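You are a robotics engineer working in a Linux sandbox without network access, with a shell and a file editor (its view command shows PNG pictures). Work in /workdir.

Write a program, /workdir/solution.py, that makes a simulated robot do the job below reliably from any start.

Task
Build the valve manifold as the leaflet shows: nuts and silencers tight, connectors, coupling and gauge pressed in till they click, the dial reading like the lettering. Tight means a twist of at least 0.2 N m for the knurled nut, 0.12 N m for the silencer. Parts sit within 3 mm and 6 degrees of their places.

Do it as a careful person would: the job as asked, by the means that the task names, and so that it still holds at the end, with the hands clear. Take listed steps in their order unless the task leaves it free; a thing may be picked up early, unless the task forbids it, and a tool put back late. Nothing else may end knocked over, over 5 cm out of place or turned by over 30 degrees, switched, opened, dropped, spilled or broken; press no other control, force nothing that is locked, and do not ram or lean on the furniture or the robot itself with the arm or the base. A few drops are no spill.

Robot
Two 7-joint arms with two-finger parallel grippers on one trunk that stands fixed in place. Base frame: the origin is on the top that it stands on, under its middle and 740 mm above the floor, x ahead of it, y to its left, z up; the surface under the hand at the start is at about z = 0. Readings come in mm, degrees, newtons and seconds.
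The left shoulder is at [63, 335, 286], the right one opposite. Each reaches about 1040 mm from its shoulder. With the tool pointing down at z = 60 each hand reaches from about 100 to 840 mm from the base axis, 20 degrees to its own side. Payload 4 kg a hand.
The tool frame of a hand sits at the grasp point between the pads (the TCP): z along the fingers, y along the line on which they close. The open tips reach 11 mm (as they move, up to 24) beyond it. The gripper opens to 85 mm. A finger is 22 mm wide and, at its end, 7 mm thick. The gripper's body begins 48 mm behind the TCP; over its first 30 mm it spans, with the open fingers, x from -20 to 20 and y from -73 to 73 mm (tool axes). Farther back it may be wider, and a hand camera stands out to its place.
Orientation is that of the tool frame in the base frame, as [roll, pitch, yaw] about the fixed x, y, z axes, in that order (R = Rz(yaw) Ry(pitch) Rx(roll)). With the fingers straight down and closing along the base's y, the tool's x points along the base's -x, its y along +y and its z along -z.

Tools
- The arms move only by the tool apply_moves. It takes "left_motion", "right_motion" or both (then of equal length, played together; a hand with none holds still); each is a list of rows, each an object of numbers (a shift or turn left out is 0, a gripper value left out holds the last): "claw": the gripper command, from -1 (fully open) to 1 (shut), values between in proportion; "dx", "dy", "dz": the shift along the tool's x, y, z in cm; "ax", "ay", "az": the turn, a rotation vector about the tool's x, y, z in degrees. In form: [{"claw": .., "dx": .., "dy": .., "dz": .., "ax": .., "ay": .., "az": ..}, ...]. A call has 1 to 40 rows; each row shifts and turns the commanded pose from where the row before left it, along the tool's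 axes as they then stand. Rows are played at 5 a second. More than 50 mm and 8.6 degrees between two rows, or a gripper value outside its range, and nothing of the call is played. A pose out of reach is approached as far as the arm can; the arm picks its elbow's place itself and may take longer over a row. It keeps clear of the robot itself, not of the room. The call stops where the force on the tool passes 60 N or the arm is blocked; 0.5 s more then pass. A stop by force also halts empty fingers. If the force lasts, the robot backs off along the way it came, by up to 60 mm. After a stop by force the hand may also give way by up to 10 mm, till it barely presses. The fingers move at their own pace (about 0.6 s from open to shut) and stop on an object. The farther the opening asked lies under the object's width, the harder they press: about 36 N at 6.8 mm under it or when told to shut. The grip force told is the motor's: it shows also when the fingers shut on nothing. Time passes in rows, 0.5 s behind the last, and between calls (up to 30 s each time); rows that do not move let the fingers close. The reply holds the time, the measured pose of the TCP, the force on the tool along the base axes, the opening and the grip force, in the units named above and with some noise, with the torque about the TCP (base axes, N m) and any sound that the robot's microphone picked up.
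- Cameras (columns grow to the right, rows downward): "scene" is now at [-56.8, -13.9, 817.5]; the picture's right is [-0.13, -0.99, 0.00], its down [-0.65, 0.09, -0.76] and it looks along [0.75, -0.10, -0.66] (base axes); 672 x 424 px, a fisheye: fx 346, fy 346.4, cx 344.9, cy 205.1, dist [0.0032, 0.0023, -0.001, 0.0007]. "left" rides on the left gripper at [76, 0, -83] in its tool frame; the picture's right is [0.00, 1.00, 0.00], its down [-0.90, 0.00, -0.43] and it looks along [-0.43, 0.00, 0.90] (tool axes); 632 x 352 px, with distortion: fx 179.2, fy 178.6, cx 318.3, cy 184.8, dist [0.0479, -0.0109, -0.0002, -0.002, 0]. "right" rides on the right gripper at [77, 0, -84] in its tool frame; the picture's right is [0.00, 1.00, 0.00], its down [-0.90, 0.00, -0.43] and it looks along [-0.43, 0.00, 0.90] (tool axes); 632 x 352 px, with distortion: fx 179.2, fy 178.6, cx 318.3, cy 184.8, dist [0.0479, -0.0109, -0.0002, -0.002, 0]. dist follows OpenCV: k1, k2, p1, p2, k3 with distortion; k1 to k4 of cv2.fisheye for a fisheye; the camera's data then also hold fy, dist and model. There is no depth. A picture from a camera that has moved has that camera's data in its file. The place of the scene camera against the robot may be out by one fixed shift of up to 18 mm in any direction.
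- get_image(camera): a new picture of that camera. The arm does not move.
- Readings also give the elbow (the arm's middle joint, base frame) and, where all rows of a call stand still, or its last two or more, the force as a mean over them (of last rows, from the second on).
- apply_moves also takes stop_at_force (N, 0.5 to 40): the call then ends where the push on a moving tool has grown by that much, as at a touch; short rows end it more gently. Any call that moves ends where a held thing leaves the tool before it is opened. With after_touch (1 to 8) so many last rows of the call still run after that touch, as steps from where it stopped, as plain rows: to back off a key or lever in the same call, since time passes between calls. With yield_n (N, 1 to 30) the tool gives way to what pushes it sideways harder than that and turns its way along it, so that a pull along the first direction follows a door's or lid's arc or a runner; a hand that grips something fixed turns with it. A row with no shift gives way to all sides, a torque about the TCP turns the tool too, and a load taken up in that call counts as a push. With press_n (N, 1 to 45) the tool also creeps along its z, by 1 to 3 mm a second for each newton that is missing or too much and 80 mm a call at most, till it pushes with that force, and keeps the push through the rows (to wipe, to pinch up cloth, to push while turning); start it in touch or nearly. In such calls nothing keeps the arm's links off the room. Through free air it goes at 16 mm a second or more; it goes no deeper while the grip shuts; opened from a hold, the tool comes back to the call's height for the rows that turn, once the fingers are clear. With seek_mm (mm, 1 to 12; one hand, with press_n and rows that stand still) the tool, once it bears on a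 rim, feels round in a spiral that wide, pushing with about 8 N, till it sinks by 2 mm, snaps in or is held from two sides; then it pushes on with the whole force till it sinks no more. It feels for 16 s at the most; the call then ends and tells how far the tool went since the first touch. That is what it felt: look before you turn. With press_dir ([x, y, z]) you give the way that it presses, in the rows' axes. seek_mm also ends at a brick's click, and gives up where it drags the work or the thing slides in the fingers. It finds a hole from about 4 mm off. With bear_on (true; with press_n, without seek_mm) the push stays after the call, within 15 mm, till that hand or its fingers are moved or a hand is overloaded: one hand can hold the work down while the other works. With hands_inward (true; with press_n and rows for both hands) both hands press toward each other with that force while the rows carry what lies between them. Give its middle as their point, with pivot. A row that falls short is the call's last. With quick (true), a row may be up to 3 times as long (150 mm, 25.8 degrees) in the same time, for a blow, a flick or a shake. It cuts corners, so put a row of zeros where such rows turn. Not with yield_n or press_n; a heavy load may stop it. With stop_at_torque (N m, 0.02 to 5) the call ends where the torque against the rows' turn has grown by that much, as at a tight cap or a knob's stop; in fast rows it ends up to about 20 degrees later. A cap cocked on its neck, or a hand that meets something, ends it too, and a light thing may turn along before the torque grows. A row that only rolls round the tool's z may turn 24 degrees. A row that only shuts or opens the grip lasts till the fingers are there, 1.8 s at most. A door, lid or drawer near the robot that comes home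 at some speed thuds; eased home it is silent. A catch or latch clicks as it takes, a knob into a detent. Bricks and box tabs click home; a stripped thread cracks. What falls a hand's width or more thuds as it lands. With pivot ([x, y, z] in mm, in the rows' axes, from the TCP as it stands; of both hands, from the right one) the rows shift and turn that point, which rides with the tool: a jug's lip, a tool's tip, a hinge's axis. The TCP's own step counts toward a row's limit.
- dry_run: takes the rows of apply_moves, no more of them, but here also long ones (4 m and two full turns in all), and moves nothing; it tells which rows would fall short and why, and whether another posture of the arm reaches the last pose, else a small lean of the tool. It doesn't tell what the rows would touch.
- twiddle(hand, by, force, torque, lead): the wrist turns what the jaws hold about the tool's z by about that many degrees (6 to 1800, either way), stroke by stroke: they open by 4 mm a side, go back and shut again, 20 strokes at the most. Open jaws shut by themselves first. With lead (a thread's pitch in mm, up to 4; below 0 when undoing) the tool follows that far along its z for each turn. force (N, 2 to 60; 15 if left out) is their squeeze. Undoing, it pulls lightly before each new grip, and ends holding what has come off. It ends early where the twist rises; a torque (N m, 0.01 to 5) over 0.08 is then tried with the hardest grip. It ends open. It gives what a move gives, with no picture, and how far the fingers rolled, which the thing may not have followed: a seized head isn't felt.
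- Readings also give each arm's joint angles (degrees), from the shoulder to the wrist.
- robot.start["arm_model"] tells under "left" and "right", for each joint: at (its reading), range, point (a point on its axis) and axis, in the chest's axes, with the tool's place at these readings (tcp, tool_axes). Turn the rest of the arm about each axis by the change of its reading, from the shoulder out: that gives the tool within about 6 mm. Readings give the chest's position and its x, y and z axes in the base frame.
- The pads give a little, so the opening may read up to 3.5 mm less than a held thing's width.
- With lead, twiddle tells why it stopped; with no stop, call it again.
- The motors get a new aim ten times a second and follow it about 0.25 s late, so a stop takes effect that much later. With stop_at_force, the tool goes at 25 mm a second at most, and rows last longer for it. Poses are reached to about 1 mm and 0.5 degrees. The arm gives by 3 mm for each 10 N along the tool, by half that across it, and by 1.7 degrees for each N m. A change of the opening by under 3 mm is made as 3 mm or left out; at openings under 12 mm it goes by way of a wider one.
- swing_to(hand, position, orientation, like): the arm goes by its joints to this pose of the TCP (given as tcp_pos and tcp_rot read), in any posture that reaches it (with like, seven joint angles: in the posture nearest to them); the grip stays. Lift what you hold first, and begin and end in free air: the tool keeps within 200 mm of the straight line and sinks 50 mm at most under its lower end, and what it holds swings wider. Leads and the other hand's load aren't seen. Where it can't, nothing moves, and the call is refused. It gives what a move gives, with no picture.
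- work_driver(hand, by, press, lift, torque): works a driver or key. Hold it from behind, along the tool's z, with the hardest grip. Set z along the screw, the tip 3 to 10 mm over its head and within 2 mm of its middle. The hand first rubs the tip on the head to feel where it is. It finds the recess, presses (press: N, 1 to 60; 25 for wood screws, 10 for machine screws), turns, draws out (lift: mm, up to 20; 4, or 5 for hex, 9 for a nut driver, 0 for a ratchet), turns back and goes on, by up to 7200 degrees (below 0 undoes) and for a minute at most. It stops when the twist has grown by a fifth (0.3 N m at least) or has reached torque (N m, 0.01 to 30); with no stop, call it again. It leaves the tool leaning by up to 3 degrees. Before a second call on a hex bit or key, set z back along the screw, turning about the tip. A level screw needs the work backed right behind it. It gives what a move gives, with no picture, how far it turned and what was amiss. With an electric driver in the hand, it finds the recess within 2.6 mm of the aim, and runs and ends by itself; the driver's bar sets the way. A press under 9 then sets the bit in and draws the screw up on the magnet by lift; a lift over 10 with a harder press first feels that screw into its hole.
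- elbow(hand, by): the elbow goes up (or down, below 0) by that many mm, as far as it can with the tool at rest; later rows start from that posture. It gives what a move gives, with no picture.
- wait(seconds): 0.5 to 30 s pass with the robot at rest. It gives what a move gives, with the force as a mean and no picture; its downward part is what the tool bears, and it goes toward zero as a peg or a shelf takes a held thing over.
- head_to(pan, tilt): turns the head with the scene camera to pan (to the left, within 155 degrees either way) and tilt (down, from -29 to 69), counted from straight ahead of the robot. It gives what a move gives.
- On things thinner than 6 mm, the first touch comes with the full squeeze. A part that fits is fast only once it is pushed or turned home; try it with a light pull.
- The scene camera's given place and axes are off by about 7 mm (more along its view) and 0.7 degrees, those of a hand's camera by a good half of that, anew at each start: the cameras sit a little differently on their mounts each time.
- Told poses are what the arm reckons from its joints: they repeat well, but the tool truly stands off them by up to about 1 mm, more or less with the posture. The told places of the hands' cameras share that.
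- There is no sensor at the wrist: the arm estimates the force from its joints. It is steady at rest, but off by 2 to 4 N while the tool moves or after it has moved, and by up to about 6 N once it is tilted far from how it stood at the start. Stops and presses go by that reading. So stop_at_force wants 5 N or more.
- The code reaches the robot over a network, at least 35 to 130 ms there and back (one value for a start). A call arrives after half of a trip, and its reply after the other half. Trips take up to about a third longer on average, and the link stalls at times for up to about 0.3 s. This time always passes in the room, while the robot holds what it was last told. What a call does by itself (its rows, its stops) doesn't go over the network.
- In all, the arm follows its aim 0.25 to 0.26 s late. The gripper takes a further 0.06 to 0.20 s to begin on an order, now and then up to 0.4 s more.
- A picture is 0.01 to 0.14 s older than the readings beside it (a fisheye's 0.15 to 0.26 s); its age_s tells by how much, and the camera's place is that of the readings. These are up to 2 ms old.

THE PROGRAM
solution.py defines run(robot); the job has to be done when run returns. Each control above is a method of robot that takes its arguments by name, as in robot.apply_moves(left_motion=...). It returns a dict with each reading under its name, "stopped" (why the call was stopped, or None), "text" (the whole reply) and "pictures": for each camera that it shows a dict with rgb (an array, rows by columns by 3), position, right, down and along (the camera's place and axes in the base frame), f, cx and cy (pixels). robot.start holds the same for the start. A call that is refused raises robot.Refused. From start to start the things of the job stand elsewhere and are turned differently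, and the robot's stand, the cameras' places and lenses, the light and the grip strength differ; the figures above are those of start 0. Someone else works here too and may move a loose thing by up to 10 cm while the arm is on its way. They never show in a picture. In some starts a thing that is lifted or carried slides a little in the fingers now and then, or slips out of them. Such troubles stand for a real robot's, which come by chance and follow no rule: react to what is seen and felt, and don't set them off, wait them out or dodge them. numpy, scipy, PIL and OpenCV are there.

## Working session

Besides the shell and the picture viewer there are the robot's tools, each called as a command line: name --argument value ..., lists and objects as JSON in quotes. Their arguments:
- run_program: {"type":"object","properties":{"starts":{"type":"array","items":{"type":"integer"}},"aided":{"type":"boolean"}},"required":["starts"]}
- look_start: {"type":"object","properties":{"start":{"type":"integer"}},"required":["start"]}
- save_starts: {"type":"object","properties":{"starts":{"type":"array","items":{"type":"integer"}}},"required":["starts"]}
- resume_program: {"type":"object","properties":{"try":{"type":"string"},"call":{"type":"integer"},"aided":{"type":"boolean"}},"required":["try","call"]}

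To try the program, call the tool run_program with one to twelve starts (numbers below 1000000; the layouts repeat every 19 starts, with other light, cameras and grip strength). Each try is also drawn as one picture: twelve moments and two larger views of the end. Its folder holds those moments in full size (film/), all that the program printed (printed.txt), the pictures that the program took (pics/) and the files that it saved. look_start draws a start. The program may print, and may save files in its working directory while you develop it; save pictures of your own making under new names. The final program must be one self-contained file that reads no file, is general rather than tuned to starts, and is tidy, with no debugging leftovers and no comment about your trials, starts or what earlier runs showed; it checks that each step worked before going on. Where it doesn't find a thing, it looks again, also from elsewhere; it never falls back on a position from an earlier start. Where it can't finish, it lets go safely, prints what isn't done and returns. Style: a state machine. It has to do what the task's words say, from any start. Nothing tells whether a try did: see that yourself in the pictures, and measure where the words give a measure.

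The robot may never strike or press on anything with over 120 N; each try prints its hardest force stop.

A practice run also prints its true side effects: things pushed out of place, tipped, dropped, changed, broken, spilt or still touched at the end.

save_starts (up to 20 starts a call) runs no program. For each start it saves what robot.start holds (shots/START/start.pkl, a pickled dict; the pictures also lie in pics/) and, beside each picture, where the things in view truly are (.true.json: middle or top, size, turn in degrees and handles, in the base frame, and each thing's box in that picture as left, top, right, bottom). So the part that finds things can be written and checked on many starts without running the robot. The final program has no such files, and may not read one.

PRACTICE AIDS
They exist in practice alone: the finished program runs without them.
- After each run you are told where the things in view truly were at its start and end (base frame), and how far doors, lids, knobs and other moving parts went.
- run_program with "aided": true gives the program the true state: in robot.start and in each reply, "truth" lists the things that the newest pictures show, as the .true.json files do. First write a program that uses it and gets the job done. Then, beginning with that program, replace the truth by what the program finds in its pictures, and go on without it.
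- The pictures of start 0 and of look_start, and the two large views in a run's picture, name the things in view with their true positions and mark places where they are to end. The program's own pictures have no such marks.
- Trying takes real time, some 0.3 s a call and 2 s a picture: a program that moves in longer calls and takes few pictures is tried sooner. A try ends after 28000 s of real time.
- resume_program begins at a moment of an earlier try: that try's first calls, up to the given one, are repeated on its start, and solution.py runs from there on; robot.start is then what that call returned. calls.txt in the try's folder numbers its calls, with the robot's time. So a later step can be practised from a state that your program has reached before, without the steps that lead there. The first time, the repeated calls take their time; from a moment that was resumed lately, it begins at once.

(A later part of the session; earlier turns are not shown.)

```bash
cd /workdir; cat src/explib.py; cat src/e4.py; head -60 runs/006_start16/printed.txt
```

```text
import numpy as np, cv2, pickle, json, time, math
from scipy.spatial.transform import Rotation as Rot

def rpy(a): return Rot.from_euler('xyz', a, degrees=True).as_matrix()
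def to_rpy(R): return [float(v) for v in Rot.from_matrix(R).as_euler('xyz', degrees=True)]
def rz(a): return Rot.from_euler('z', a, degrees=True).as_matrix()
def ry(a): return Rot.from_euler('y', a, degrees=True).as_matrix()
def rx(a): return Rot.from_euler('x', a, degrees=True).as_matrix()
DOWN = rpy([180, 0, 180])
def down(yaw=0, pitch=0):
    return rz(yaw) @ ry(-pitch) @ DOWN

class Ex:
    def __init__(s, robot):
        s.r = robot; s.last = robot.start; s.cmd = {}; s.n = 0; s.shots = []
        for h in ('left', 'right'): s.sync(h)
    def pose(s, h): return np.array(s.last[h + '_tcp_pos'], float), rpy(s.last[h + '_tcp_rot'])
    def sync(s, h): s.cmd[h] = s.pose(h)
    def rows(s, h, p, R, step=45., turn=8., claw=None):
        p0, R0 = s.cmd[h]
        p = np.array(p, float)
        rv = Rot.from_matrix(R0.T @ R).as_rotvec(degrees=True)
        n = max(1, int(math.ceil(max(np.linalg.norm(p - p0) / step, np.linalg.norm(rv) / turn))))
        out = []
        for i in range(n):
            Ri = R0 @ Rot.from_rotvec(rv * i / n, degrees=True).as_matrix()
            d = Ri.T @ (p - p0) / n / 10
            row = dict(dx=d[0], dy=d[1], dz=d[2], ax=rv[0] / n, ay=rv[1] / n, az=rv[2] / n)
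            if claw is not None: row['claw'] = claw
            out.append({k: float(v) for k, v in row.items()})
        return out
    def move(s, h, p, R=None, step=45., turn=8., claw=None, tail=0, **kw):
        if R is None: R = s.cmd[h][1]
        rows = s.rows(h, p, R, step, turn, claw) + [{'dx': 0.}] * tail
        for i in range(0, len(rows), 40):
            s.last = s.r.apply_moves(**{h + '_motion': rows[i:i + 40]}, **kw)
            if s.last['stopped']: break
        s.cmd[h] = (np.array(p, float), R)
        q, Q = s.pose(h)
        err = np.linalg.norm(q - p)
        if s.last['stopped'] or err > 5:
            print('  stopped', s.last['stopped'], 'err', np.round(q - p, 1)); s.sync(h)
        return s.last
    def grip(s, h, w):
        c = float(np.clip(1 - 2 * w / 85., -1, 1))
        s.last = s.r.apply_moves(**{h + '_motion': [{'claw': c}]})
        return s.last
    def snap(s, cam, tag=''):
        r = s.r.get_image(camera=cam)
        d = {k: v for k, v in r.items() if k != 'pictures'}
        for k, v in s.last.items():
            if k not in d and k != 'pictures': d[k] = v
        d['pic'] = r['pictures'][cam]; d['cam'] = cam; d['tag'] = tag
        s.shots.append(d)
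        return d
    def save(s):
        pickle.dump(s.shots, open('shots.pkl', 'wb'))
    def look_from(s, h, campos, R):
        return s.move(h, np.array(campos, float) - R @ np.array([76., 0, -83]), R, tail=1)

SIGN = {'left': np.array([-1, 1, 1, 1, 1, 1, 1.]), 'right': np.array([1, 1, -1, 1, -1, 1, -1.])}
SH = {'left': np.array([60, 330, 286.]), 'right': np.array([60, -330, 286.])}
def ik(h, p, R, psi=0.):
    S = SH[h]; W = np.array(p) - 309.5 * R[:, 2]; d = W - S; D = np.linalg.norm(d); d = d / D
    L1, L2 = 420.8, 314.4
    a = (L1 * L1 - L2 * L2 + D * D) / (2 * D)
    if a >= L1: return None
    r = math.sqrt(L1 * L1 - a * a)
    up = np.array([0, 0, 1.]) - d[2] * d; up /= np.linalg.norm(up); side = np.cross(up, d)
    E = S + a * d + r * (math.cos(math.radians(psi)) * up + math.sin(math.radians(psi)) * side)
    u = (E - S) / L1; f = (W - E) / L2
    a1 = math.degrees(math.atan2(d[1], d[0])); uu = rz(a1).T @ u
    sg = 1 if uu[0] >= 0 or abs(psi) > 1 else -1
    a1 = math.degrees(math.atan2(sg * u[1], sg * u[0])); q2 = sg * math.degrees(math.acos(u[2]))
    R2 = rz(a1) @ ry(q2); g = R2.T @ f
    a3 = math.degrees(math.atan2(g[1], g[0])); q4 = math.degrees(math.acos(g[2]))
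    M = (R2 @ rz(a3) @ ry(q4)).T @ R @ np.diag([-1, -1, 1.])
    q6 = math.degrees(math.acos(np.clip(M[2, 2], -1, 1)))
    a5 = math.degrees(math.atan2(M[1, 2], M[0, 2])); a7 = math.degrees(math.atan2(M[2, 1], -M[2, 0]))
    if abs(a5) > 100: a5 = (a5 + 360) % 360 - 180; a7 = (a7 + 360) % 360 - 180; q6 = -q6
    return [float(v) for v in SIGN[h] * np.array([a1, q2, a3, q4, a5, q6, a7])]
def st(e, h):
    l = e.last
    return f"t{l['time']:.1f} p{l[h+'_tcp_pos']} r{l[h+'_tcp_rot']} F{l[h+'_wrist_force']} T{l[h+'_wrist_torque']} w{l[h+'_gripper_width']} g{l[h+'_grasp_force']} st:{str(l['stopped'])[:95]}"
def swing(e, h, p, R, psi=0.):
    q = ik(h, p, R, psi)
    try:
        e.last = e.r.swing_to(hand=h, position=[float(v) for v in p], orientation=to_rpy(R), like=q)
    except e.r.Refused as x:
        print('refused', x); return
    e.cmd[h] = (np.array(p, float), R)
    print('swing like', np.round(q), '->', e.last[h + '_joint angles'], st(e, h))
def aim(target, dist, yaw, pitch, ang=15):
    """tool pose whose camera sees the target ang degrees off the tool's z, toward the fingers"""
    R = down(yaw, pitch)
    d = R @ np.array([-math.sin(math.radians(ang)), 0, math.cos(math.radians(ang))])
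    return np.array(target, float) - d * dist - R @ np.array([76., 0, -83]), R
def P(T, x, y, z):
    c, s = math.cos(math.radians(T[2])), math.sin(math.radians(T[2]))
    return np.array([T[0] + c * x - s * y, T[1] + s * x + c * y, z])
def extra(r):
    return ' | '.join(l for l in r['text'].split('\n') if not l.startswith(('left_', 'right_', 'chest', 'head pan', 'time', 'stopped in', 'stopped:')) and 'joints allow' not in l)
def qswing(e, h, p, R):
    e.last = e.r.swing_to(hand=h, position=[float(v) for v in p], orientation=to_rpy(R), like=ik(h, p, R)); e.cmd[h] = (np.array(p, float), R)
def call(e, h, tag, rows, **kw):
    e.last = e.r.apply_moves(**{h + '_motion': rows}, **kw); print(tag, st(e, h), extra(e.last)); e.sync(h)
def pick(e, h, p, R, w, hold=None, up=120):
    qswing(e, h, p + [0, 0, up], R); e.grip(h, w + 20)
    e.move(h, p + [0, 0, 30]); e.move(h, p, step=12, tail=1); a = e.last[h + '_gripper_width']
    e.grip(h, hold or 0); print('pick open', a, st(e, h), extra(e.last))
    e.move(h, p + [0, 0, 25], step=10); e.move(h, p + [0, 0, up])
def show(e, h, tag, views=((90, 65), (130, 75))):
    o = 'left' if h == 'right' else 'right'; s = 1 if h == 'right' else -1
    back = e.cmd[o]
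    c = np.array([300, -s * 60, 230.])
    qswing(e, h, c, down(s * 170 if h == 'right' else 0)); e.move(h, c, tail=1); e.snap(h, tag + ' own')
    for yaw, pitch in views:
        p, R = aim(c + [0, 0, -30], 190, -s * yaw, pitch, 0)
        qswing(e, o, p, R); e.move(o, p, tail=1); e.snap(o, tag)
    qswing(e, o, *back)

def run(robot):
    e = Ex(robot); h = 'right'
    PL = {'left': (234.97, 35.74, -106.61), 'right': (236.42, 35.99, -106.51)}
    p = P(PL[h], 111, 30, 26 + 2 + 24); y0 = 163.5 + 8.6 - 90 + 48
    e.move(h, p + [0, 0, 60]); R = down(y0)
    e.move(h, p + [0, 0, 60], R); e.move(h, p + [0, 0, 16], tail=1); print(st(e, h))
    e.move(h, p + [0, 0, -1], step=3, stop_at_force=8); print('touch', st(e, h)); e.sync(h)
    call(e, h, 'press', [{'dx': 0.}] * 4, press_n=6)
    c = lambda w: 1 - 2 * w / 85.
    for k in range(22):
        call(e, h, f'turn {k}', [{'az': 16.}] * 6, press_n=5, stop_at_torque=0.25)
        stop = e.last['stopped']
        yaw = (e.last[h + '_tcp_rot'][2] + 180); back = (y0 - yaw + 180) % 360 - 180; n = max(1, int(abs(back) / 23) + 1)
        if k % 5 == 0 or stop: e.snap(h, f'turn {k}')
        e.last = robot.apply_moves(right_motion=[{'claw': c(31)}] + [{'az': -back / n}] * n + [{'dx': 0.}, {'claw': c(19)}])
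        print('    back', st(e, h))
    e.grip(h, 35); e.sync(h)
    e.move(h, e.cmd[h][0] + [0, 0, 100], tail=1); e.snap(h, 'after')
    e.save()
t93.4 p[233.1, -79.2, 68.3] r[-180.0, 0.2, -50.0] F[-1.5, 0.5, 0.6] T[0.0, -0.33, 0.01] w22.9 g37.8 st:None
  stopped stopped in row 5 (right hand): the force on the tool changed by as much as was asked; the commanded pose now lies on the row's line, as far along as the tool got err [-0.4 -0.6  8.3]
touch t94.9 p[233.2, -79.6, 59.3] r[179.9, 0.2, -50.0] F[-1.5, 0.1, 1.8] T[0.01, -0.4, 0.0] w22.9 g37.7 st:stopped in row 5 (right hand): the force on the tool changed by as much as was asked; the comma
press t96.3 p[233.2, -79.6, 59.3] r[179.9, 0.1, -50.0] F[-2.0, -2.1, 4.8] T[-0.01, -0.43, 0.01] w22.9 g38.2 st:None 
turn 0 t99.4 p[232.3, -79.5, 59.1] r[179.8, -0.2, -145.7] F[-2.3, -2.4, 4.0] T[0.14, -0.1, -0.24] w22.9 g37.7 st:None 
    back t103.0 p[233.0, -79.3, 57.4] r[180.0, 0.2, -50.1] F[-1.7, -2.4, 1.1] T[-0.05, -0.3, 0.06] w22.4 g17.1 st:None
turn 1 t106.1 p[232.4, -79.4, 57.0] r[180.0, -0.3, -146.0] F[-3.2, -2.9, 3.9] T[0.17, -0.24, 0.02] w22.4 g17.2 st:None 
    back t109.5 p[233.1, -79.1, 55.5] r[180.0, 0.2, -50.3] F[-1.1, -3.2, 0.9] T[0.09, -0.25, -0.04] w22.9 g17.8 st:None
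turn 2 t112.7 p[232.5, -79.3, 55.2] r[179.9, -0.1, -146.2] F[-2.5, -3.1, 3.6] T[0.1, -0.08, 0.02] w22.9 g17.8 st:None 
    back t116.1 p[232.7, -78.9, 53.9] r[180.0, 0.0, -49.9] F[-0.8, -3.3, 1.4] T[0.11, -0.03, -0.02] w22.9 g17.3 st:None
turn 3 t119.2 p[232.7, -79.0, 53.4] r[-180.0, -0.3, -145.8] F[-2.9, -3.4, 6.8] T[0.09, -0.04, 0.02] w22.9 g17.6 st:None 
    back t122.5 p[232.7, -78.8, 52.5] r[179.8, 0.1, -49.7] F[-3.3, -0.9, 2.9] T[0.16, -0.3, -0.14] w22.9 g17.3 st:None
turn 4 t124.9 p[232.8, -78.9, 52.3] r[-179.9, 0.1, -100.9] F[-1.6, -0.8, -0.2] T[0.26, -0.32, 0.04] w22.9 g17.7 st:stopped in row 4 (right hand): the torque grew by the amount asked; the commanded pose is now t 
    back t127.7 p[232.8, -79.0, 52.5] r[180.0, -0.1, -50.0] F[-0.4, -0.7, -0.8] T[0.08, -0.1, -0.09] w22.4 g18.3 st:None
turn 5 t129.1 p[232.8, -79.1, 52.4] r[-179.9, 0.0, -68.5] F[-0.8, 0.3, -0.1] T[-0.03, -0.21, 0.09] w22.4 g18.0 st:stopped in row 2 (right hand): the torque grew by the amount asked; the commanded pose is now t 
    back t131.7 p[233.0, -78.9, 52.4] r[179.9, -0.1, -50.0] F[-0.2, 0.6, 0.5] T[-0.04, -0.1, 0.01] w22.9 g17.2 st:None
turn 6 t134.6 p[232.8, -79.1, 52.3] r[-179.9, 0.1, -129.4] F[-0.7, -0.8, 1.0] T[0.1, -0.12, 0.17] w22.9 g17.0 st:stopped in row 6 (right hand): the torque grew by the amount asked; the commanded pose is now t 
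    back t137.4 p[232.8, -78.8, 52.7] r[-179.9, -0.1, -49.7] F[0.2, -1.0, 0.2] T[0.14, 0.0, -0.02] w22.9 g16.8 st:None
turn 7 t140.6 p[233.0, -79.0, 52.3] r[180.0, 0.1, -146.0] F[-2.2, -1.0, 4.3] T[0.24, -0.3, 0.07] w22.9 g17.2 st:None 
    back t143.8 p[233.1, -79.2, 52.3] r[-179.8, 0.1, -49.6] F[-2.1, -1.0, 3.0] T[-0.06, -0.4, -0.04] w22.9 g18.7 st:None
turn 8 t145.8 p[232.9, -79.3, 52.3] r[-179.9, 0.1, -85.1] F[-1.4, -0.1, 0.3] T[0.29, -0.28, -0.02] w22.9 g18.5 st:stopped in row 3 (right hand): the torque grew by the amount asked; the commanded pose is now t 
    back t148.3 p[232.9, -78.8, 52.4] r[179.9, -0.1, -50.0] F[-1.2, -0.7, 0.2] T[0.19, -0.38, -0.08] w22.9 g16.4 st:None
turn 9 t150.1 p[232.9, -78.9, 52.3] r[-179.9, 0.1, -83.0] F[-1.3, -0.6, 0.0] T[0.18, -0.22, 0.07] w22.9 g17.4 st:stopped in row 3 (right hand): the torque grew by the amount asked; the commanded pose is now t 
    back t152.8 p[232.8, -78.7, 52.4] r[-180.0, -0.1, -49.7] F[-1.0, 0.2, -0.2] T[0.13, -0.22, 0.12] w22.9 g16.9 st:None
turn 10 t155.9 p[233.1, -78.9, 52.3] r[180.0, 0.1, -145.9] F[-2.6, -1.3, 7.5] T[0.19, -0.25, -0.03] w22.9 g16.9 st:None 
    back t159.6 p[233.1, -79.0, 52.3] r[-179.9, 0.0, -49.3] F[-1.1, -2.3, 6.2] T[0.11, -0.29, 0.08] w22.4 g17.5 st:None
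turn 11 t163.5 p[232.8, -79.2, 52.3] r[-180.0, 0.1, -145.5] F[-1.4, -0.7, 3.4] T[0.0, -0.31, 0.06] w22.4 g17.7 st:None 
    back t167.1 p[232.7, -78.6, 52.3] r[-179.8, 0.1, -50.0] F[-0.8, 0.5, 3.0] T[-0.11, -0.08, -0.09] w22.9 g17.6 st:None
turn 12 t168.7 p[232.9, -78.6, 52.3] r[-179.9, 0.1, -69.9] F[-0.2, 0.5, -0.4] T[-0.03, -0.05, 0.03] w22.9 g17.5 st:stopped in row 2 (right hand): the torque grew by the amount asked; the commanded pose is now t 
    back t170.8 p[232.8, -78.5, 52.4] r[-179.9, 0.0, -50.0] F[0.4, 0.3, -0.5] T[-0.16, -0.08, -0.06] w22.4 g17.7 st:None
turn 13 t173.2 p[233.1, -78.5, 52.3] r[-180.0, 0.1, -90.6] F[-1.5, -0.8, 0.0] T[0.12, -0.32, -0.12] w22.4 g18.2 st:stopped in row 3 (right hand): the torque grew by the amount asked; the commanded pose is now t 
    back t175.7 p[232.9, -78.6, 52.4] r[179.9, 0.0, -49.9] F[-1.5, 0.4, -0.1] T[0.06, -0.23, -0.03] w22.9 g17.8 st:None
turn 14 t178.1 p[233.2, -78.7, 52.3] r[-179.9, 0.1, -108.1] F[-1.7, 0.2, -0.2] T[0.05, -0.2, 0.07] w22.9 g17.9 st:stopped in row 5 (right hand): the torque grew by the amount asked; the commanded pose is now t 
    back t180.8 p[233.4, -79.1, 52.3] r[-180.0, -0.1, -49.6] F[-1.1, -0.9, -0.3] T[0.1, -0.19, -0.13] w22.9 g17.9 st:None
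turn 15 t183.3 p[233.1, -79.3, 52.1] r[180.0, 0.0, -109.5] F[-0.6, -0.9, 0.0] T[0.11, -0.06, -0.03] w22.9 g18.3 st:stopped in row 5 (right hand): the torque grew by the amount asked; the commanded pose is now t 
    back t185.9 p[233.0, -78.8, 52.2] r[-179.8, 0.0, -50.1] F[-0.8, 1.7, 0.1] T[0.15, -0.14, 0.04] w22.9 g18.1 st:None
turn 16 t190.6 p[233.3, -79.0, 52.1] r[-180.0, 0.1, -146.0] F[-1.7, -1.3, 6.2] T[0.07, -0.25, 0.07] w22.4 g18.2 st:None 
    back t194.1 p[232.9, -78.6, 52.1] r[-179.8, 0.1, -49.6] F[-1.1, -0.5, 4.3] T[0.19, -0.16, -0.12] w22.9 g16.6 st:None
turn 17 t196.6 p[233.2, -78.8, 52.1] r[-179.9, 0.1, -90.4] F[-0.8, -1.1, 0.6] T[0.14, -0.25, -0.06] w22.9 g16.6 st:stopped in row 3 (right hand): the torque grew by the amount asked; the commanded pose is now t 
    back t199.1 p[233.0, -78.6, 52.2] r[179.9, -0.1, -50.0] F[-0.9, -0.1, -0.5] T[0.05, -0.25, 0.09] w22.4 g17.6 st:None
turn 18 t203.0 p[233.5, -78.8, 52.1] r[-180.0, 0.1, -146.0] F[-1.6, -0.9, 6.6] T[-0.01, -0.06, -0.07] w22.4 g18.0 st:None 
    back t206.7 p[233.2, -78.9, 52.1] r[-179.8, 0.1, -49.6] F[-1.4, -1.8, 5.7] T[0.08, -0.23, 0.03] w22.9 g17.5 st:None
turn 19 t210.6 p[233.3, -79.0, 52.1] r[180.0, 0.1, -145.8] F[-0.8, -0.6, 4.1] T[0.11, -0.37, -0.01] w22.9 g17.2 st:None 
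    back t214.3 p[232.7, -78.4, 52.4] r[-179.8, 0.2, -49.9] F[-2.5, -0.2, 3.1] T[0.0, -0.03, -0.09] w22.9 g17.5 st:None
turn 20 t216.0 p[232.8, -78.4, 52.4] r[-179.9, 0.1, -70.9] F[-0.9, -0.4, -0.3] T[0.05, -0.4, 0.02] w22.9 g17.1 st:stopped in row 2 (right hand): the torque grew by the amount asked; the commanded pose is now t 
    back t218.2 p[232.6, -78.4, 52.4] r[180.0, 0.0, -49.9] F[-0.4, -0.4, -0.4] T[-0.02, -0.24, -0.21] w22.9 g18.1 st:None
turn 21 t219.7 p[232.9, -78.6, 52.4] r[-179.9, 0.1, -69.3] F[0.1, -0.3, -0.6] T[0.11, -0.21, -0.19] w22.4 g17.9 st:stopped in row 2 (right hand): the torque grew by the amount asked; the commanded pose is now t 
    back t222.0 p[232.7, -78.6, 52.4] r[-179.9, 0.0, -49.5] F[-1.5, -0.1, -0.6] T[0.03, -0.26, -0.06] w22.9 g18.3 st:None
```

```bash
cd /workdir; cat src/a_geometry.py src/b_models.py src/c_vision.py; cat tmp/dev.py
```

```text
import itertools
import math

import cv2
import numpy as np
from scipy.spatial.transform import Rotation

# ---------------------------------------------------------------------------
# Poses: 4 x 4 matrices, millimetres and degrees
# ---------------------------------------------------------------------------

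UP = np.array([0., 0., 1.])
ARMS = ('left', 'right')


def vec(*v):
    return np.array(v, float)


def unit(v):
    return v / (np.linalg.norm(v, axis=-1, keepdims=True) + 1e-12)


def pose(p=(0, 0, 0), R=None):
    T = np.eye(4)
    T[:3, 3] = p
    if R is not None:
        T[:3, :3] = R
    return T


def shift(x=0., y=0., z=0.):
    return pose((x, y, z))


def turn(axis, degrees):
    """Rotation about the axis 0, 1 or 2."""
    c, s = math.cos(math.radians(degrees)), math.sin(math.radians(degrees))
    i, j = (axis + 1) % 3, (axis + 2) % 3
    T = np.eye(4)
    T[i, i], T[i, j], T[j, i], T[j, j] = c, -s, s, c
    return T


def flat_pose(x, y, yaw, z=0.):
    return shift(x, y, z) @ turn(2, yaw)


def inverse(T):
    return pose(-T[:3, :3].T @ T[:3, 3], T[:3, :3].T)


def carry(T, points):
    return np.asarray(points, float) @ T[:3, :3].T + T[:3, 3]


def rotation(rotvec):
    return cv2.Rodrigues(np.radians(np.asarray(rotvec, float)))[0]


def rotvec(R):
    return Rotation.from_matrix(R).as_rotvec(degrees=True)


def nudged(T, delta):
    """T shifted and turned in its own axes by the six numbers of delta."""
    return T @ pose(delta[:3], rotation(delta[3:]))


def offset(A, B):
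    """The six numbers that nudge A into B."""
    D = inverse(A) @ B
    return np.r_[D[:3, 3], rotvec(D[:3, :3])]


def moved(T, by):
    return shift(*by) @ T


def heading(T):
    return math.degrees(math.atan2(T[1, 0], T[0, 0]))


def angle_between(a, b):
    return math.degrees(math.acos(float(np.clip(unit(a) @ unit(b), -1, 1))))


def wrap(degrees):
    return (degrees + 180.) % 360. - 180.


def gap(A, B):
    """Distance and angle between two poses."""
    d = offset(A, B)
    return float(np.linalg.norm(d[:3])), float(np.linalg.norm(d[3:]))


def blend(A, B, t):
    R = A[:3, :3] @ rotation(t * rotvec(A[:3, :3].T @ B[:3, :3]))
    return pose(A[:3, 3] + t * (B[:3, 3] - A[:3, 3]), R)


def aligning(a, b):
    """The shortest rotation that takes direction a to direction b."""
    axis = np.cross(a, b)
    if np.linalg.norm(axis) < 1e-9:
        axis = np.cross(a, vec(1, 0, 0) if abs(a[0]) < .9 else vec(0, 1, 0))
    return rotation(unit(axis) * angle_between(a, b))


# ---------------------------------------------------------------------------
# Shapes: unions of convex solids, with round marks on their faces
# ---------------------------------------------------------------------------

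class Solid:
    """A convex solid lofted through rings of equally many points."""

    def __init__(self, rings, colour, frame=None):
        rings = np.array(rings, float)
        if frame is not None:
            rings = carry(frame, rings)
        self.colour, self.rings = colour, rings
        self.corners = rings.reshape(-1, 3)
        self.middle = self.corners.mean(0)
        self.radius = np.linalg.norm(self.corners - self.middle, axis=1).max()
        after = np.roll(rings, -1, 1)
        sides = unit(np.cross(after[:-1] - rings[:-1] + after[1:] - rings[1:], rings[1:] - rings[:-1]))
        top = unit(np.cross(rings[-1] - rings[-1].mean(0), after[-1] - rings[-1].mean(0)).sum(0))
        n = rings.shape[1]
        self.bands = np.concatenate([np.tile(-top, (1, n, 1)), sides, np.tile(top, (1, n, 1))])
        self.normals = np.concatenate([sides.reshape(-1, 3), [-top, top]])
        self.levels = (self.corners @ self.normals.T).max(0)

    def edges(self):
        """Both ends of every edge and the normals of the two faces that meet in it."""
        rings, bands = self.rings, self.bands
        round_edges = rings, np.roll(rings, -1, 1), bands[:-1], bands[1:]
        long_edges = rings[:-1], rings[1:], np.roll(bands[1:-1], 1, 1), bands[1:-1]
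        return [np.concatenate([a.reshape(-1, 3), b.reshape(-1, 3)]) for a, b in zip(round_edges, long_edges)]

    def distance(self, points):
        """Signed distance; somewhat too small off the edges."""
        return (points @ self.normals.T - self.levels).max(-1)

    def entry(self, origin, rays):
        """Multiples of the rays at which they enter the solid (inf for a miss)."""
        slope = rays @ self.normals.T
        slope[np.abs(slope) < 1e-9] = 1e-9
        t = (self.levels - self.normals @ origin) / slope
        near = np.where(slope < 0, t, -np.inf).max(1)
        far = np.where(slope > 0, t, np.inf).min(1)
        return np.where((near < far) & (far > 0), near, np.inf)


def block(x, y, z, colour, corner=0., bevel=0., frame=None):
    """A box over the ranges x, y and z, with rounded upright edges and bevelled ends."""
    def ring(height, inset):
        r = max(corner - inset, .05) if corner else 0.
        points = []
        for k, (sx, sy) in enumerate(((1, 1), (-1, 1), (-1, -1), (1, -1))):
            cx, cy = x[sx > 0] - sx * (r + inset), y[sy > 0] - sy * (r + inset)
            for a in np.radians(90 * k + (np.linspace(0, 90, 4) if corner else vec(45))):
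                points.append((cx + r * math.cos(a), cy + r * math.sin(a), height))
        return points
    steps = [(z[0], 0.), (z[1], 0.)]
    if bevel:
        steps = [(z[0], bevel), (z[0] + bevel, 0.), (z[1] - bevel, 0.), (z[1], bevel)]
    return Solid([ring(*step) for step in steps], colour, frame)


def turned(profile, colour, frame=None, sides=20):
    """A solid of revolution about z through (height, radius) pairs."""
    a = np.arange(sides) * 2 * np.pi / sides
    grow = 2 / (1 + math.cos(math.pi / sides))
    return Solid([np.c_[grow * r * np.cos(a), grow * r * np.sin(a), np.full(sides, z)] for z, r in profile],
                 colour, frame)


class Mark:
    """A hole or a spot: a disc about the z axis of a frame."""

    def __init__(self, frame, radius, colour):
        self.frame, self.radius, self.colour = frame, radius, colour

    def edges(self):
        a = np.arange(16) * np.pi / 8
        ring = carry(self.frame, np.c_[np.cos(a), np.sin(a), 0 * a] * self.radius * 1.02)
        normal = np.tile(self.frame[:3, 2], (16, 1))
        return [ring, np.roll(ring, -1, 0), normal, normal]


class Shape:
    """Solids and marks, with samples of their edges and surfaces."""

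    def __init__(self, solids, marks=(), spacing=2.5):
        self.solids, self.marks = list(solids), list(marks)
        self.corners = np.concatenate([s.corners for s in self.solids])
        self.low, self.high = self.corners.min(0), self.corners.max(0)
        self.middle = (self.low + self.high) / 2
        self.radius = np.linalg.norm(self.corners - self.middle, axis=1).max()
        samples = []
        for index, piece in enumerate(self.solids + self.marks):
            a, b, first, second = piece.edges()
            length = np.linalg.norm(b - a, axis=1)
            count = np.maximum(np.round(length / spacing), 1).astype(int)
            k = np.repeat(np.arange(len(a)), count)
            t = np.concatenate([(np.arange(c) + .5) / c for c in count])[:, None]
            weight = np.minimum(length / count / spacing, 1.)[k]
            samples.append(np.c_[a[k] + t * (b - a)[k], unit(b - a)[k], first[k], second[k], weight,
                                 np.full(len(k), index)])
        samples = np.concatenate(samples)
        samples = samples[samples[:, 12] > .2]
        self.points, self.tangents, self.first, self.second = np.split(samples[:, :12], 4, axis=1)
        self.weights, self.piece = samples[:, 12], samples[:, 13].astype(int)
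        self.is_mark = self.piece >= len(self.solids)
        self.is_crease = (self.first * self.second).sum(1) < .5

    def distance(self, points):
        return np.min([s.distance(points) for s in self.solids], axis=0)

    def entry(self, origin, rays):
        """Nearest entry of each ray and the index of the solid that it meets."""
        t = np.full((len(self.solids), len(rays)), np.inf)
        directions = unit(rays)
        for i, solid in enumerate(self.solids):
            to_middle = solid.middle - origin
            near = np.flatnonzero(to_middle @ to_middle - (directions @ to_middle) ** 2 < solid.radius ** 2)
            if len(near):
                t[i, near] = solid.entry(origin, rays[near])
        return t.min(0), t.argmin(0)


def spot(x, y, z, diameter, colour='dark'):
    return Mark(shift(x, y, z), diameter / 2, colour)


_hands = {}


def tip_reach(width):
    """How far the fingertips stand beyond the TCP at this opening."""
    return math.sqrt(66.57 ** 2 - (min(width, 85.4) / 2 + 12.3) ** 2) - 26.5


def hand_shape(width):
    width = round(width)
    if width not in _hands:
        tip, y = min(tip_reach(width), 24.), width / 2
        solids = [block((-38, 38), (-40, 40), (-140, -60), 'hand')]
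        for side in (turn(2, 0), turn(2, 180)):
            solids += [block((-12, 12), (y - .5, y + 9), (tip - 40, tip + .5), 'hand', frame=side),
                       block((-14, 14), (y, y + 30), (tip - 65, tip - 25), 'hand', frame=side),
                       block((-20, 20), (0, y + 32), (-90, tip - 45), 'hand', frame=side)]
        _hands[width] = Shape(solids, spacing=50)
    return _hands[width]

PT = 25
PLATE = Shape([block((-130, 130), (-55, 55), (0, PT), 'alu', corner=1)]
   + [turned([(PT, 5), (83, 5)], 'brass', shift(x, 22)) for x in (-58, 0, 58)],
   [spot(x, 30, PT, 14) for x in (-111, 111)] + [spot(-105, -30, PT, 10), spot(105, -30, PT, 12)] + [spot(x, 9, PT, 6) for x in (-58, 0, 58)], spacing=3)


# ---------------------------------------------------------------------------
# Pictures and the fitting of shapes to their edges
# ---------------------------------------------------------------------------

class View:
    """One picture with its camera; mount holds the corrections of the cameras' told poses."""

    def __init__(self, camera, picture, mounts, tools, widths):
        self.camera, self.mounts, self.tools, self.widths = camera, mounts, tools, widths
        self.rgb = np.asarray(picture['rgb'])
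        self.rows, self.columns = self.rgb.shape[:2]
        u, _, v = np.linalg.svd(np.c_[picture['right'], picture['down'], picture['along']])
        self.told = pose(picture['position'], u @ v)
        self.focal = vec(picture['f'], picture.get('fy', picture['f']))
        self.centre = vec(picture['cx'], picture['cy'])
        self.dist = np.zeros(5)
        self.dist[:len(picture.get('dist', []))] = picture.get('dist', [])
        self.fisheye = picture.get('model') == 'fisheye'
        self.cache = {}

    @property
    def pose(self):
        return self.told @ self.mounts[self.camera]

    @property
    def eye(self):
        return self.pose[:3, 3]

    @property
    def tones(self):
        """The picture on a scale that keeps edges between dark faces."""
        if 'tones' not in self.cache:
            self.cache['tones'] = cv2.GaussianBlur(np.sqrt(self.rgb.astype(np.float32) + 8), (0, 0), .6)
        return self.cache['tones']

    def lens(self, Q):
        """Pixels of points given in the camera's own axes."""
        depth = np.maximum(Q[..., 2], 1e-3)
        x, y = Q[..., 0] / depth, Q[..., 1] / depth
        r2 = x * x + y * y
        if self.fisheye:
            r = np.sqrt(r2) + 1e-9
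            a = np.arctan(r)
            s = a * np.polyval(np.r_[self.dist[3::-1], 1.], a * a) / r
            return np.stack([x * s, y * s], -1) * self.focal + self.centre
        k1, k2, p1, p2, k3 = self.dist
        r2 = np.minimum(r2, 4.5)
        s = 1 + r2 * (k1 + r2 * (k2 + r2 * k3))
        xy = [x * s + 2 * p1 * x * y + p2 * (r2 + 2 * x * x), y * s + p1 * (r2 + 2 * y * y) + 2 * p2 * x * y]
        return np.stack(xy, -1) * self.focal + self.centre

    def project(self, points):
        return self.lens(carry(inverse(self.pose), points))

    def rays(self, pixels):
        K = np.array([[self.focal[0], 0, self.centre[0]], [0, self.focal[1], self.centre[1]], [0, 0, 1]])
        pixels = np.asarray(pixels, float).reshape(-1, 1, 2)
        if self.fisheye:
            xy = cv2.fisheye.undistortPoints(pixels, K, self.dist[:4])
        else:
            xy = cv2.undistortPoints(pixels, K, self.dist)
        return unit(np.c_[xy.reshape(-1, 2), np.ones(len(pixels))]) @ self.pose[:3, :3].T

    def on_level(self, pixels, z):
        rays = self.rays(pixels)
        return self.eye + rays * ((z - self.eye[2]) / np.minimum(rays[:, 2:], -1e-3))

    def within(self, pixels, margin=3):
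        return ((pixels > margin) & (pixels < vec(self.columns, self.rows) - 1 - margin)).all(-1)

    def hands(self):
        """The two grippers as they stood for this picture."""
        return [(hand_shape(self.widths[arm]), self.tools[arm]) for arm in ARMS]


def sample(image, pixels):
    """Bilinear samples of an image at an array of pixels."""
    flat = np.asarray(pixels, np.float32).reshape(-1, 2)
    padded = np.resize(flat, ((len(flat) // 512 + 1) * 512, 2)) if len(flat) else np.zeros((512, 2), np.float32)
    values = cv2.remap(image, padded.reshape(-1, 512, 2), None, cv2.INTER_LINEAR, borderMode=cv2.BORDER_REPLICATE)
    return values.reshape(len(padded), -1)[:len(flat)].reshape(np.shape(pixels)[:-1] + image.shape[2:])


def hidden(eye, points, bodies, slack=1.):
    """Which of the points lie behind one of the (shape, pose) bodies."""
    result = np.zeros(len(points), bool)
    if not len(points):
        return result
    reach = np.linalg.norm(points - eye, axis=1)
    directions = (points - eye) / reach[:, None]
    for shape, T in bodies:
        to_middle = carry(T, shape.middle) - eye
        along = np.clip(directions @ to_middle, 0, reach)
        near = np.linalg.norm(directions * along[:, None] - to_middle, axis=1) < shape.radius
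        near = np.flatnonzero(near & ~result)
        if len(near):
            t, _ = shape.entry(carry(inverse(T), eye), directions[near] @ T[:3, :3])
            result[near] = (t > 0) & (t < reach[near] - slack)
    return result


def visible_edges(view, shape, T, others):
    """Indices of the shape's edge samples that the view shows, and which of them are outlines."""
    eye = carry(inverse(T), view.eye)
    to_eye = unit(eye - shape.points)
    first, second = (shape.first * to_eye).sum(1), (shape.second * to_eye).sum(1)
    outline = (first > 0) != (second > 0)
    crease = shape.is_crease & (first > 0) & (second > 0)
    keep = np.where(shape.is_mark, first > .25, outline | crease)
    keep &= np.abs((shape.tangents * to_eye).sum(1)) < .95
    index = np.flatnonzero(keep)
    points = carry(T, shape.points[index])
    inside = view.within(view.project(points)) & (points[:, 2] > -1.5)
    index, points = index[inside], points[inside]
    lifted = points + (.25 * (shape.first + shape.second)[index]) @ T[:3, :3].T
    shown = ~hidden(view.eye, lifted, [(shape, T)] + list(others), .5)
    return index[shown], outline[index[shown]]


def find_edges(view, pixels, normals, reach):
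    """Offsets along the normals to the likeliest edges of the picture, with their strengths."""
    steps = np.arange(-reach - 1.5, reach + 1.6, .5)
    along = normals[:, ::-1] * vec(1, -1)
    line = pixels[:, None] + steps[None, :, None] * normals[:, None]
    profile = sum(sample(view.tones, line + k * along[:, None]) for k in (-1, 0, 1)) / 3
    slope = np.linalg.norm(profile[:, 2:] - profile[:, :-2], axis=2)
    left, middle, right = slope[:, :-2], slope[:, 1:-1], slope[:, 2:]
    places = steps[2:-2]
    peak = (middle >= left) & (middle > right) & (middle > .22)
    merit = np.where(peak, np.sqrt(middle) * np.exp(-.5 * (places / (.8 * reach)) ** 2), 0)
    rows, best = np.arange(len(pixels)), merit.argmax(1)
    a, b, c = left[rows, best], middle[rows, best], right[rows, best]
    fine = np.clip(.25 * (a - c) / np.minimum(a - 2 * b + c, -1e-6), -.3, .3)
    return places[best] + fine, np.where(merit[rows, best] > 0, b, 0.)


class Fit:
    """A shape whose pose is sought, in the room or (with a holder) in that hand's tool frame."""

    def __init__(self, shape, T, sigma, holder=None):
        self.shape, self.pose, self.prior, self.holder = shape, T, T, holder
        self.sigma = np.asarray(sigma, float)
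        self.match = self.seen = 0.
        self.spread = self.sigma

    def in_room(self, view):
        return view.tools[self.holder] @ self.pose if self.holder else self.pose


def edge_equations(view, fit, index, reach):
    """Residuals in pixels, weights, and derivatives by the shape's pose and by the camera's."""
    shape = fit.shape
    M = inverse(view.pose) @ fit.in_room(view)
    P = shape.points[index]
    Q = carry(M, P)
    pixels = view.lens(Q)
    J = np.stack([(view.lens(Q + .01 * e) - pixels) / .01 for e in np.eye(3)], -1)
    tangents = np.einsum('nij,nj->ni', J, shape.tangents[index] @ M[:3, :3].T)
    normals = unit(tangents[:, ::-1] * vec(1, -1))
    residual, strength = find_edges(view, pixels, normals, reach)
    by_q = np.einsum('ni,nij->nj', normals, J)
    by_p = by_q @ M[:3, :3]
    by_shape = np.c_[by_p, np.radians(np.cross(P, by_p))]
    by_camera = -np.c_[by_q, np.radians(np.cross(Q, by_q))]
    length = shape.weights[index] * np.minimum(np.linalg.norm(tangents, axis=1), 1.5)
    return residual, length, np.minimum(strength, 1.), by_shape, by_camera


def refine(fits, views, others=(), reaches=(5, 3, 2, 1.5, 1.5), cameras=None):
    """Draws the shapes' edges onto those of the pictures; cameras = {name: sigma} are calibrated along."""
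    cameras = cameras or {}
    names = list(cameras)
    size = 6 * (len(fits) + len(names))
    shown = {}
    for step, reach in enumerate(reaches):
        H, g = np.zeros((size, size)), np.zeros(size)
        for i, fit in enumerate(fits):
            matched = total = 0.
            for k, view in enumerate(views):
                if step % 2 == 0:
                    rest = [(f.shape, f.in_room(view)) for f in fits if f is not fit]
                    rest += list(others) + view.hands()
                    shown[i, k] = visible_edges(view, fit.shape, fit.in_room(view), rest)
                index, outline = shown[i, k]
                if len(index) < 4:
                    continue
                r, length, strength, by_shape, by_camera = edge_equations(view, fit, index, reach)
                length = length * np.where(outline | fit.shape.is_mark[index], 1., .4)
                w = length * strength / (1 + (r / (.35 * reach)) ** 2) ** 2
                matched += (length * (strength > 0) * (np.abs(r) < 1.)).sum()
                total += length.sum()
                slots, J = np.arange(6 * i, 6 * i + 6), by_shape
                if view.camera in cameras:
                    first = 6 * (len(fits) + names.index(view.camera))
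                    slots, J = np.r_[slots, first:first + 6], np.c_[by_shape, by_camera]
                H[np.ix_(slots, slots)] += J.T @ (J * w[:, None])
                g[slots] += J.T @ (w * r)
            fit.seen, fit.match = total, matched / max(total, 1e-6)
        pulls = [(offset(f.pose, f.prior), f.sigma) for f in fits]
        pulls += [(offset(views[0].mounts[n], np.eye(4)), np.asarray(cameras[n], float)) for n in names]
        stiffness = np.concatenate([1 / sigma ** 2 for _, sigma in pulls])
        covariance = np.linalg.inv(H + np.diag(stiffness))
        delta = covariance @ (g + stiffness * np.concatenate([pull for pull, _ in pulls]))
        for i, fit in enumerate(fits):
            fit.pose = nudged(fit.pose, delta[6 * i:6 * i + 6])
            fit.spread = np.sqrt(np.diag(covariance))[6 * i:6 * i + 6]
        for i, name in enumerate(names, len(fits)):
            views[0].mounts[name] = nudged(views[0].mounts[name], delta[6 * i:6 * i + 6])
    return fits
import sys,pickle,time,glob,os
import numpy as np
np.set_printoptions(precision=2,suppress=True,linewidth=170)
for f in sorted(glob.glob('/workdir/src/[a-h]_*.py')): exec(compile(open(f).read(),f,'exec'))
def rpy(a): return Rotation.from_euler('xyz',a,degrees=True).as_matrix()
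def mkview(s,mounts):
    return View(s['cam'],s['pic'],mounts,{a:pose(s[a+'_tcp_pos'],rpy(s[a+'_tcp_rot'])) for a in ARMS},{a:s[a+'_gripper_width'] for a in ARMS})
def load(run,mounts=None):
    if not os.path.isdir(f'/workdir/runs/{run}'): run=os.path.basename(glob.glob(f'/workdir/runs/{run}_*')[0])
    S=pickle.load(open(f'/workdir/runs/{run}/shots.pkl','rb'))
    mounts=mounts or {c:np.eye(4) for c in ('left','right','scene')}
    V=[mkview(s,mounts) for s in S]
    for v,s in zip(V,S): v.tag=s['tag']; v.raw=s
    return V,mounts
def overlay(view,bodies,sc=3,box=None,others=(),gain=1.,pad=25,dots=True):
    im=view.rgb[:,:,::-1]
    if gain!=1: im=(255*(im/255.)**(1/gain)).astype(np.uint8)
    pts=[]
    for i,(sh,T) in enumerate(bodies):
        idx,o=visible_edges(view,sh,T,[b for j,b in enumerate(bodies) if j!=i]+list(others)+view.hands())
        pts.append(view.project(carry(T,sh.points[idx])))
    pts=np.concatenate(pts) if pts else np.zeros((0,2))
    if box=='auto':
        if len(pts)==0: box=(0,0,40,40)
        else:
            a=np.maximum(pts.min(0)-pad,0).astype(int); b=np.minimum(pts.max(0)+pad,[view.columns,view.rows]).astype(int); box=(a[0],a[1],b[0],b[1])
    x0,y0,x1,y1=box or (0,0,view.columns,view.rows)
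    if sc>20: sc=sc/max(x1-x0,y1-y0)
    im=cv2.resize(np.ascontiguousarray(im[y0:y1,x0:x1]),None,fx=sc,fy=sc,interpolation=cv2.INTER_CUBIC)
    if dots:
      for p in pts:
        c=((p-[x0,y0]+.5)*sc-.5); cv2.circle(im,(int(round(c[0])),int(round(c[1]))),1 if sc>2.5 else 0,(0,255,0),-1)
    return im
def tile(ims,cols,out='/workdir/tmp/m.png',labels=None):
    h=max(i.shape[0] for i in ims); w=max(i.shape[1] for i in ims)
    M=np.zeros((-(-len(ims)//cols)*h,cols*w,3),np.uint8)
    for k,i in enumerate(ims):
        r,c=divmod(k,cols); M[r*h:r*h+i.shape[0],c*w:c*w+i.shape[1]]=i
        if labels: cv2.putText(M,str(labels[k]),(c*w+3,r*h+14),0,.5,(0,255,255),1)
    cv2.imwrite(out,M)
def ortho(view,T,xr,yr,sc,grid=5,gain=1.):
    xs=np.arange(xr[0],xr[1],1/sc); ys=np.arange(yr[1],yr[0],-1/sc)
    X,Y=np.meshgrid(xs,ys); uv=view.project(carry(T,np.stack([X,Y,0*X],-1))).astype(np.float32)
    im=cv2.remap(np.ascontiguousarray(view.rgb[:,:,::-1]),uv[...,0],uv[...,1],cv2.INTER_CUBIC)
    if gain!=1: im=(255*(im/255.)**(1/gain)).astype(np.uint8)
    if grid:
        for x in np.arange(np.ceil(xr[0]/grid)*grid,xr[1],grid):
            for y in np.arange(np.ceil(yr[0]/grid)*grid,yr[1],grid):
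                c=(int(round((x-xr[0])*sc)),int(round((yr[1]-y)*sc)))
                cv2.drawMarker(im,c,(0,0,255) if x==0 or y==0 else (0,255,0),cv2.MARKER_CROSS,5 if x%(2*grid)==0 and y%(2*grid)==0 else 2,1)
    return im
def desc(T): return f"p{np.round(T[:3,3],2)} yaw{heading(T):.2f} tilt{angle_between(T[:3,2],UP):.2f}"
def fitdims(build,dims,poses,views,others=(),free=None,sigma=(3,3,3,2,2,2),its=4,reach=(3,2,1.5,1.5),holder=None,prior=2.):
    """joint fit of named dims and poses; build(dims)->Shape with a huge spacing-independent sample layout"""
    dims=dict(dims); free=free or list(dims)
    fits=[Fit(None,T,sigma,holder) for T in poses]; d0=dict(dims)
    for it in range(its):
        sh=build(dims)
        for f in fits: f.shape=sh
        alt=[]
        for k in free:
            d=dict(dims); d[k]+=1e-4; s2=build(d)
            if len(s2.points)!=len(sh.points): d[k]-=2e-4; s2=build(d); alt.append((sh.points-s2.points)/1e-4 if len(s2.points)==len(sh.points) else 0*sh.points)
            else: alt.append((s2.points-sh.points)/1e-4)
        n=len(free)+6*len(fits); H=np.zeros((n,n)); g=np.zeros(n); rs=[]
        for i,f in enumerate(fits):
            for v in views:
                idx,o=visible_edges(v,sh,f.in_room(v),[(sh,q.in_room(v)) for q in fits if q is not f]+list(others)+v.hands())
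                if len(idx)<4: continue
                r,l,s,Js,Jc=edge_equations(v,f,idx,reach[min(it,len(reach)-1)])
                w=l*s/(1+(r/.6)**2)**2*np.where(o|sh.is_mark[idx],1,.4); rs.append(r[s>0])
                J=np.zeros((len(idx),n)); J[:,:len(free)]=np.stack([(a[idx]*Js[:,:3]).sum(1) for a in alt],1); J[:,len(free)+6*i:len(free)+6*i+6]=Js
                H+=J.T@(J*w[:,None]); g+=J.T@(w*r)
        st=np.r_[np.full(len(free),1/prior**2),np.tile(1/np.array(sigma,float)**2,len(fits))]
        pull=np.r_[[d0[k]-dims[k] for k in free],np.concatenate([offset(f.pose,f.prior) for f in fits])]
        C=np.linalg.inv(H+np.diag(st)); dl=C@(g+st*pull)
        for j,k in enumerate(free): dims[k]+=dl[j]
        for i,f in enumerate(fits): f.pose=nudged(f.pose,dl[len(free)+6*i:len(free)+6*i+6])
    print(' '.join(f'{k}={dims[k]:.2f}({np.sqrt(C[j,j]):.2f})' for j,k in enumerate(free)),'| med r',np.median(np.abs(np.concatenate(rs))).round(2))
    for f in fits: print('   ',desc(f.pose))
    return build(dims),[f.pose for f in fits],dims
```

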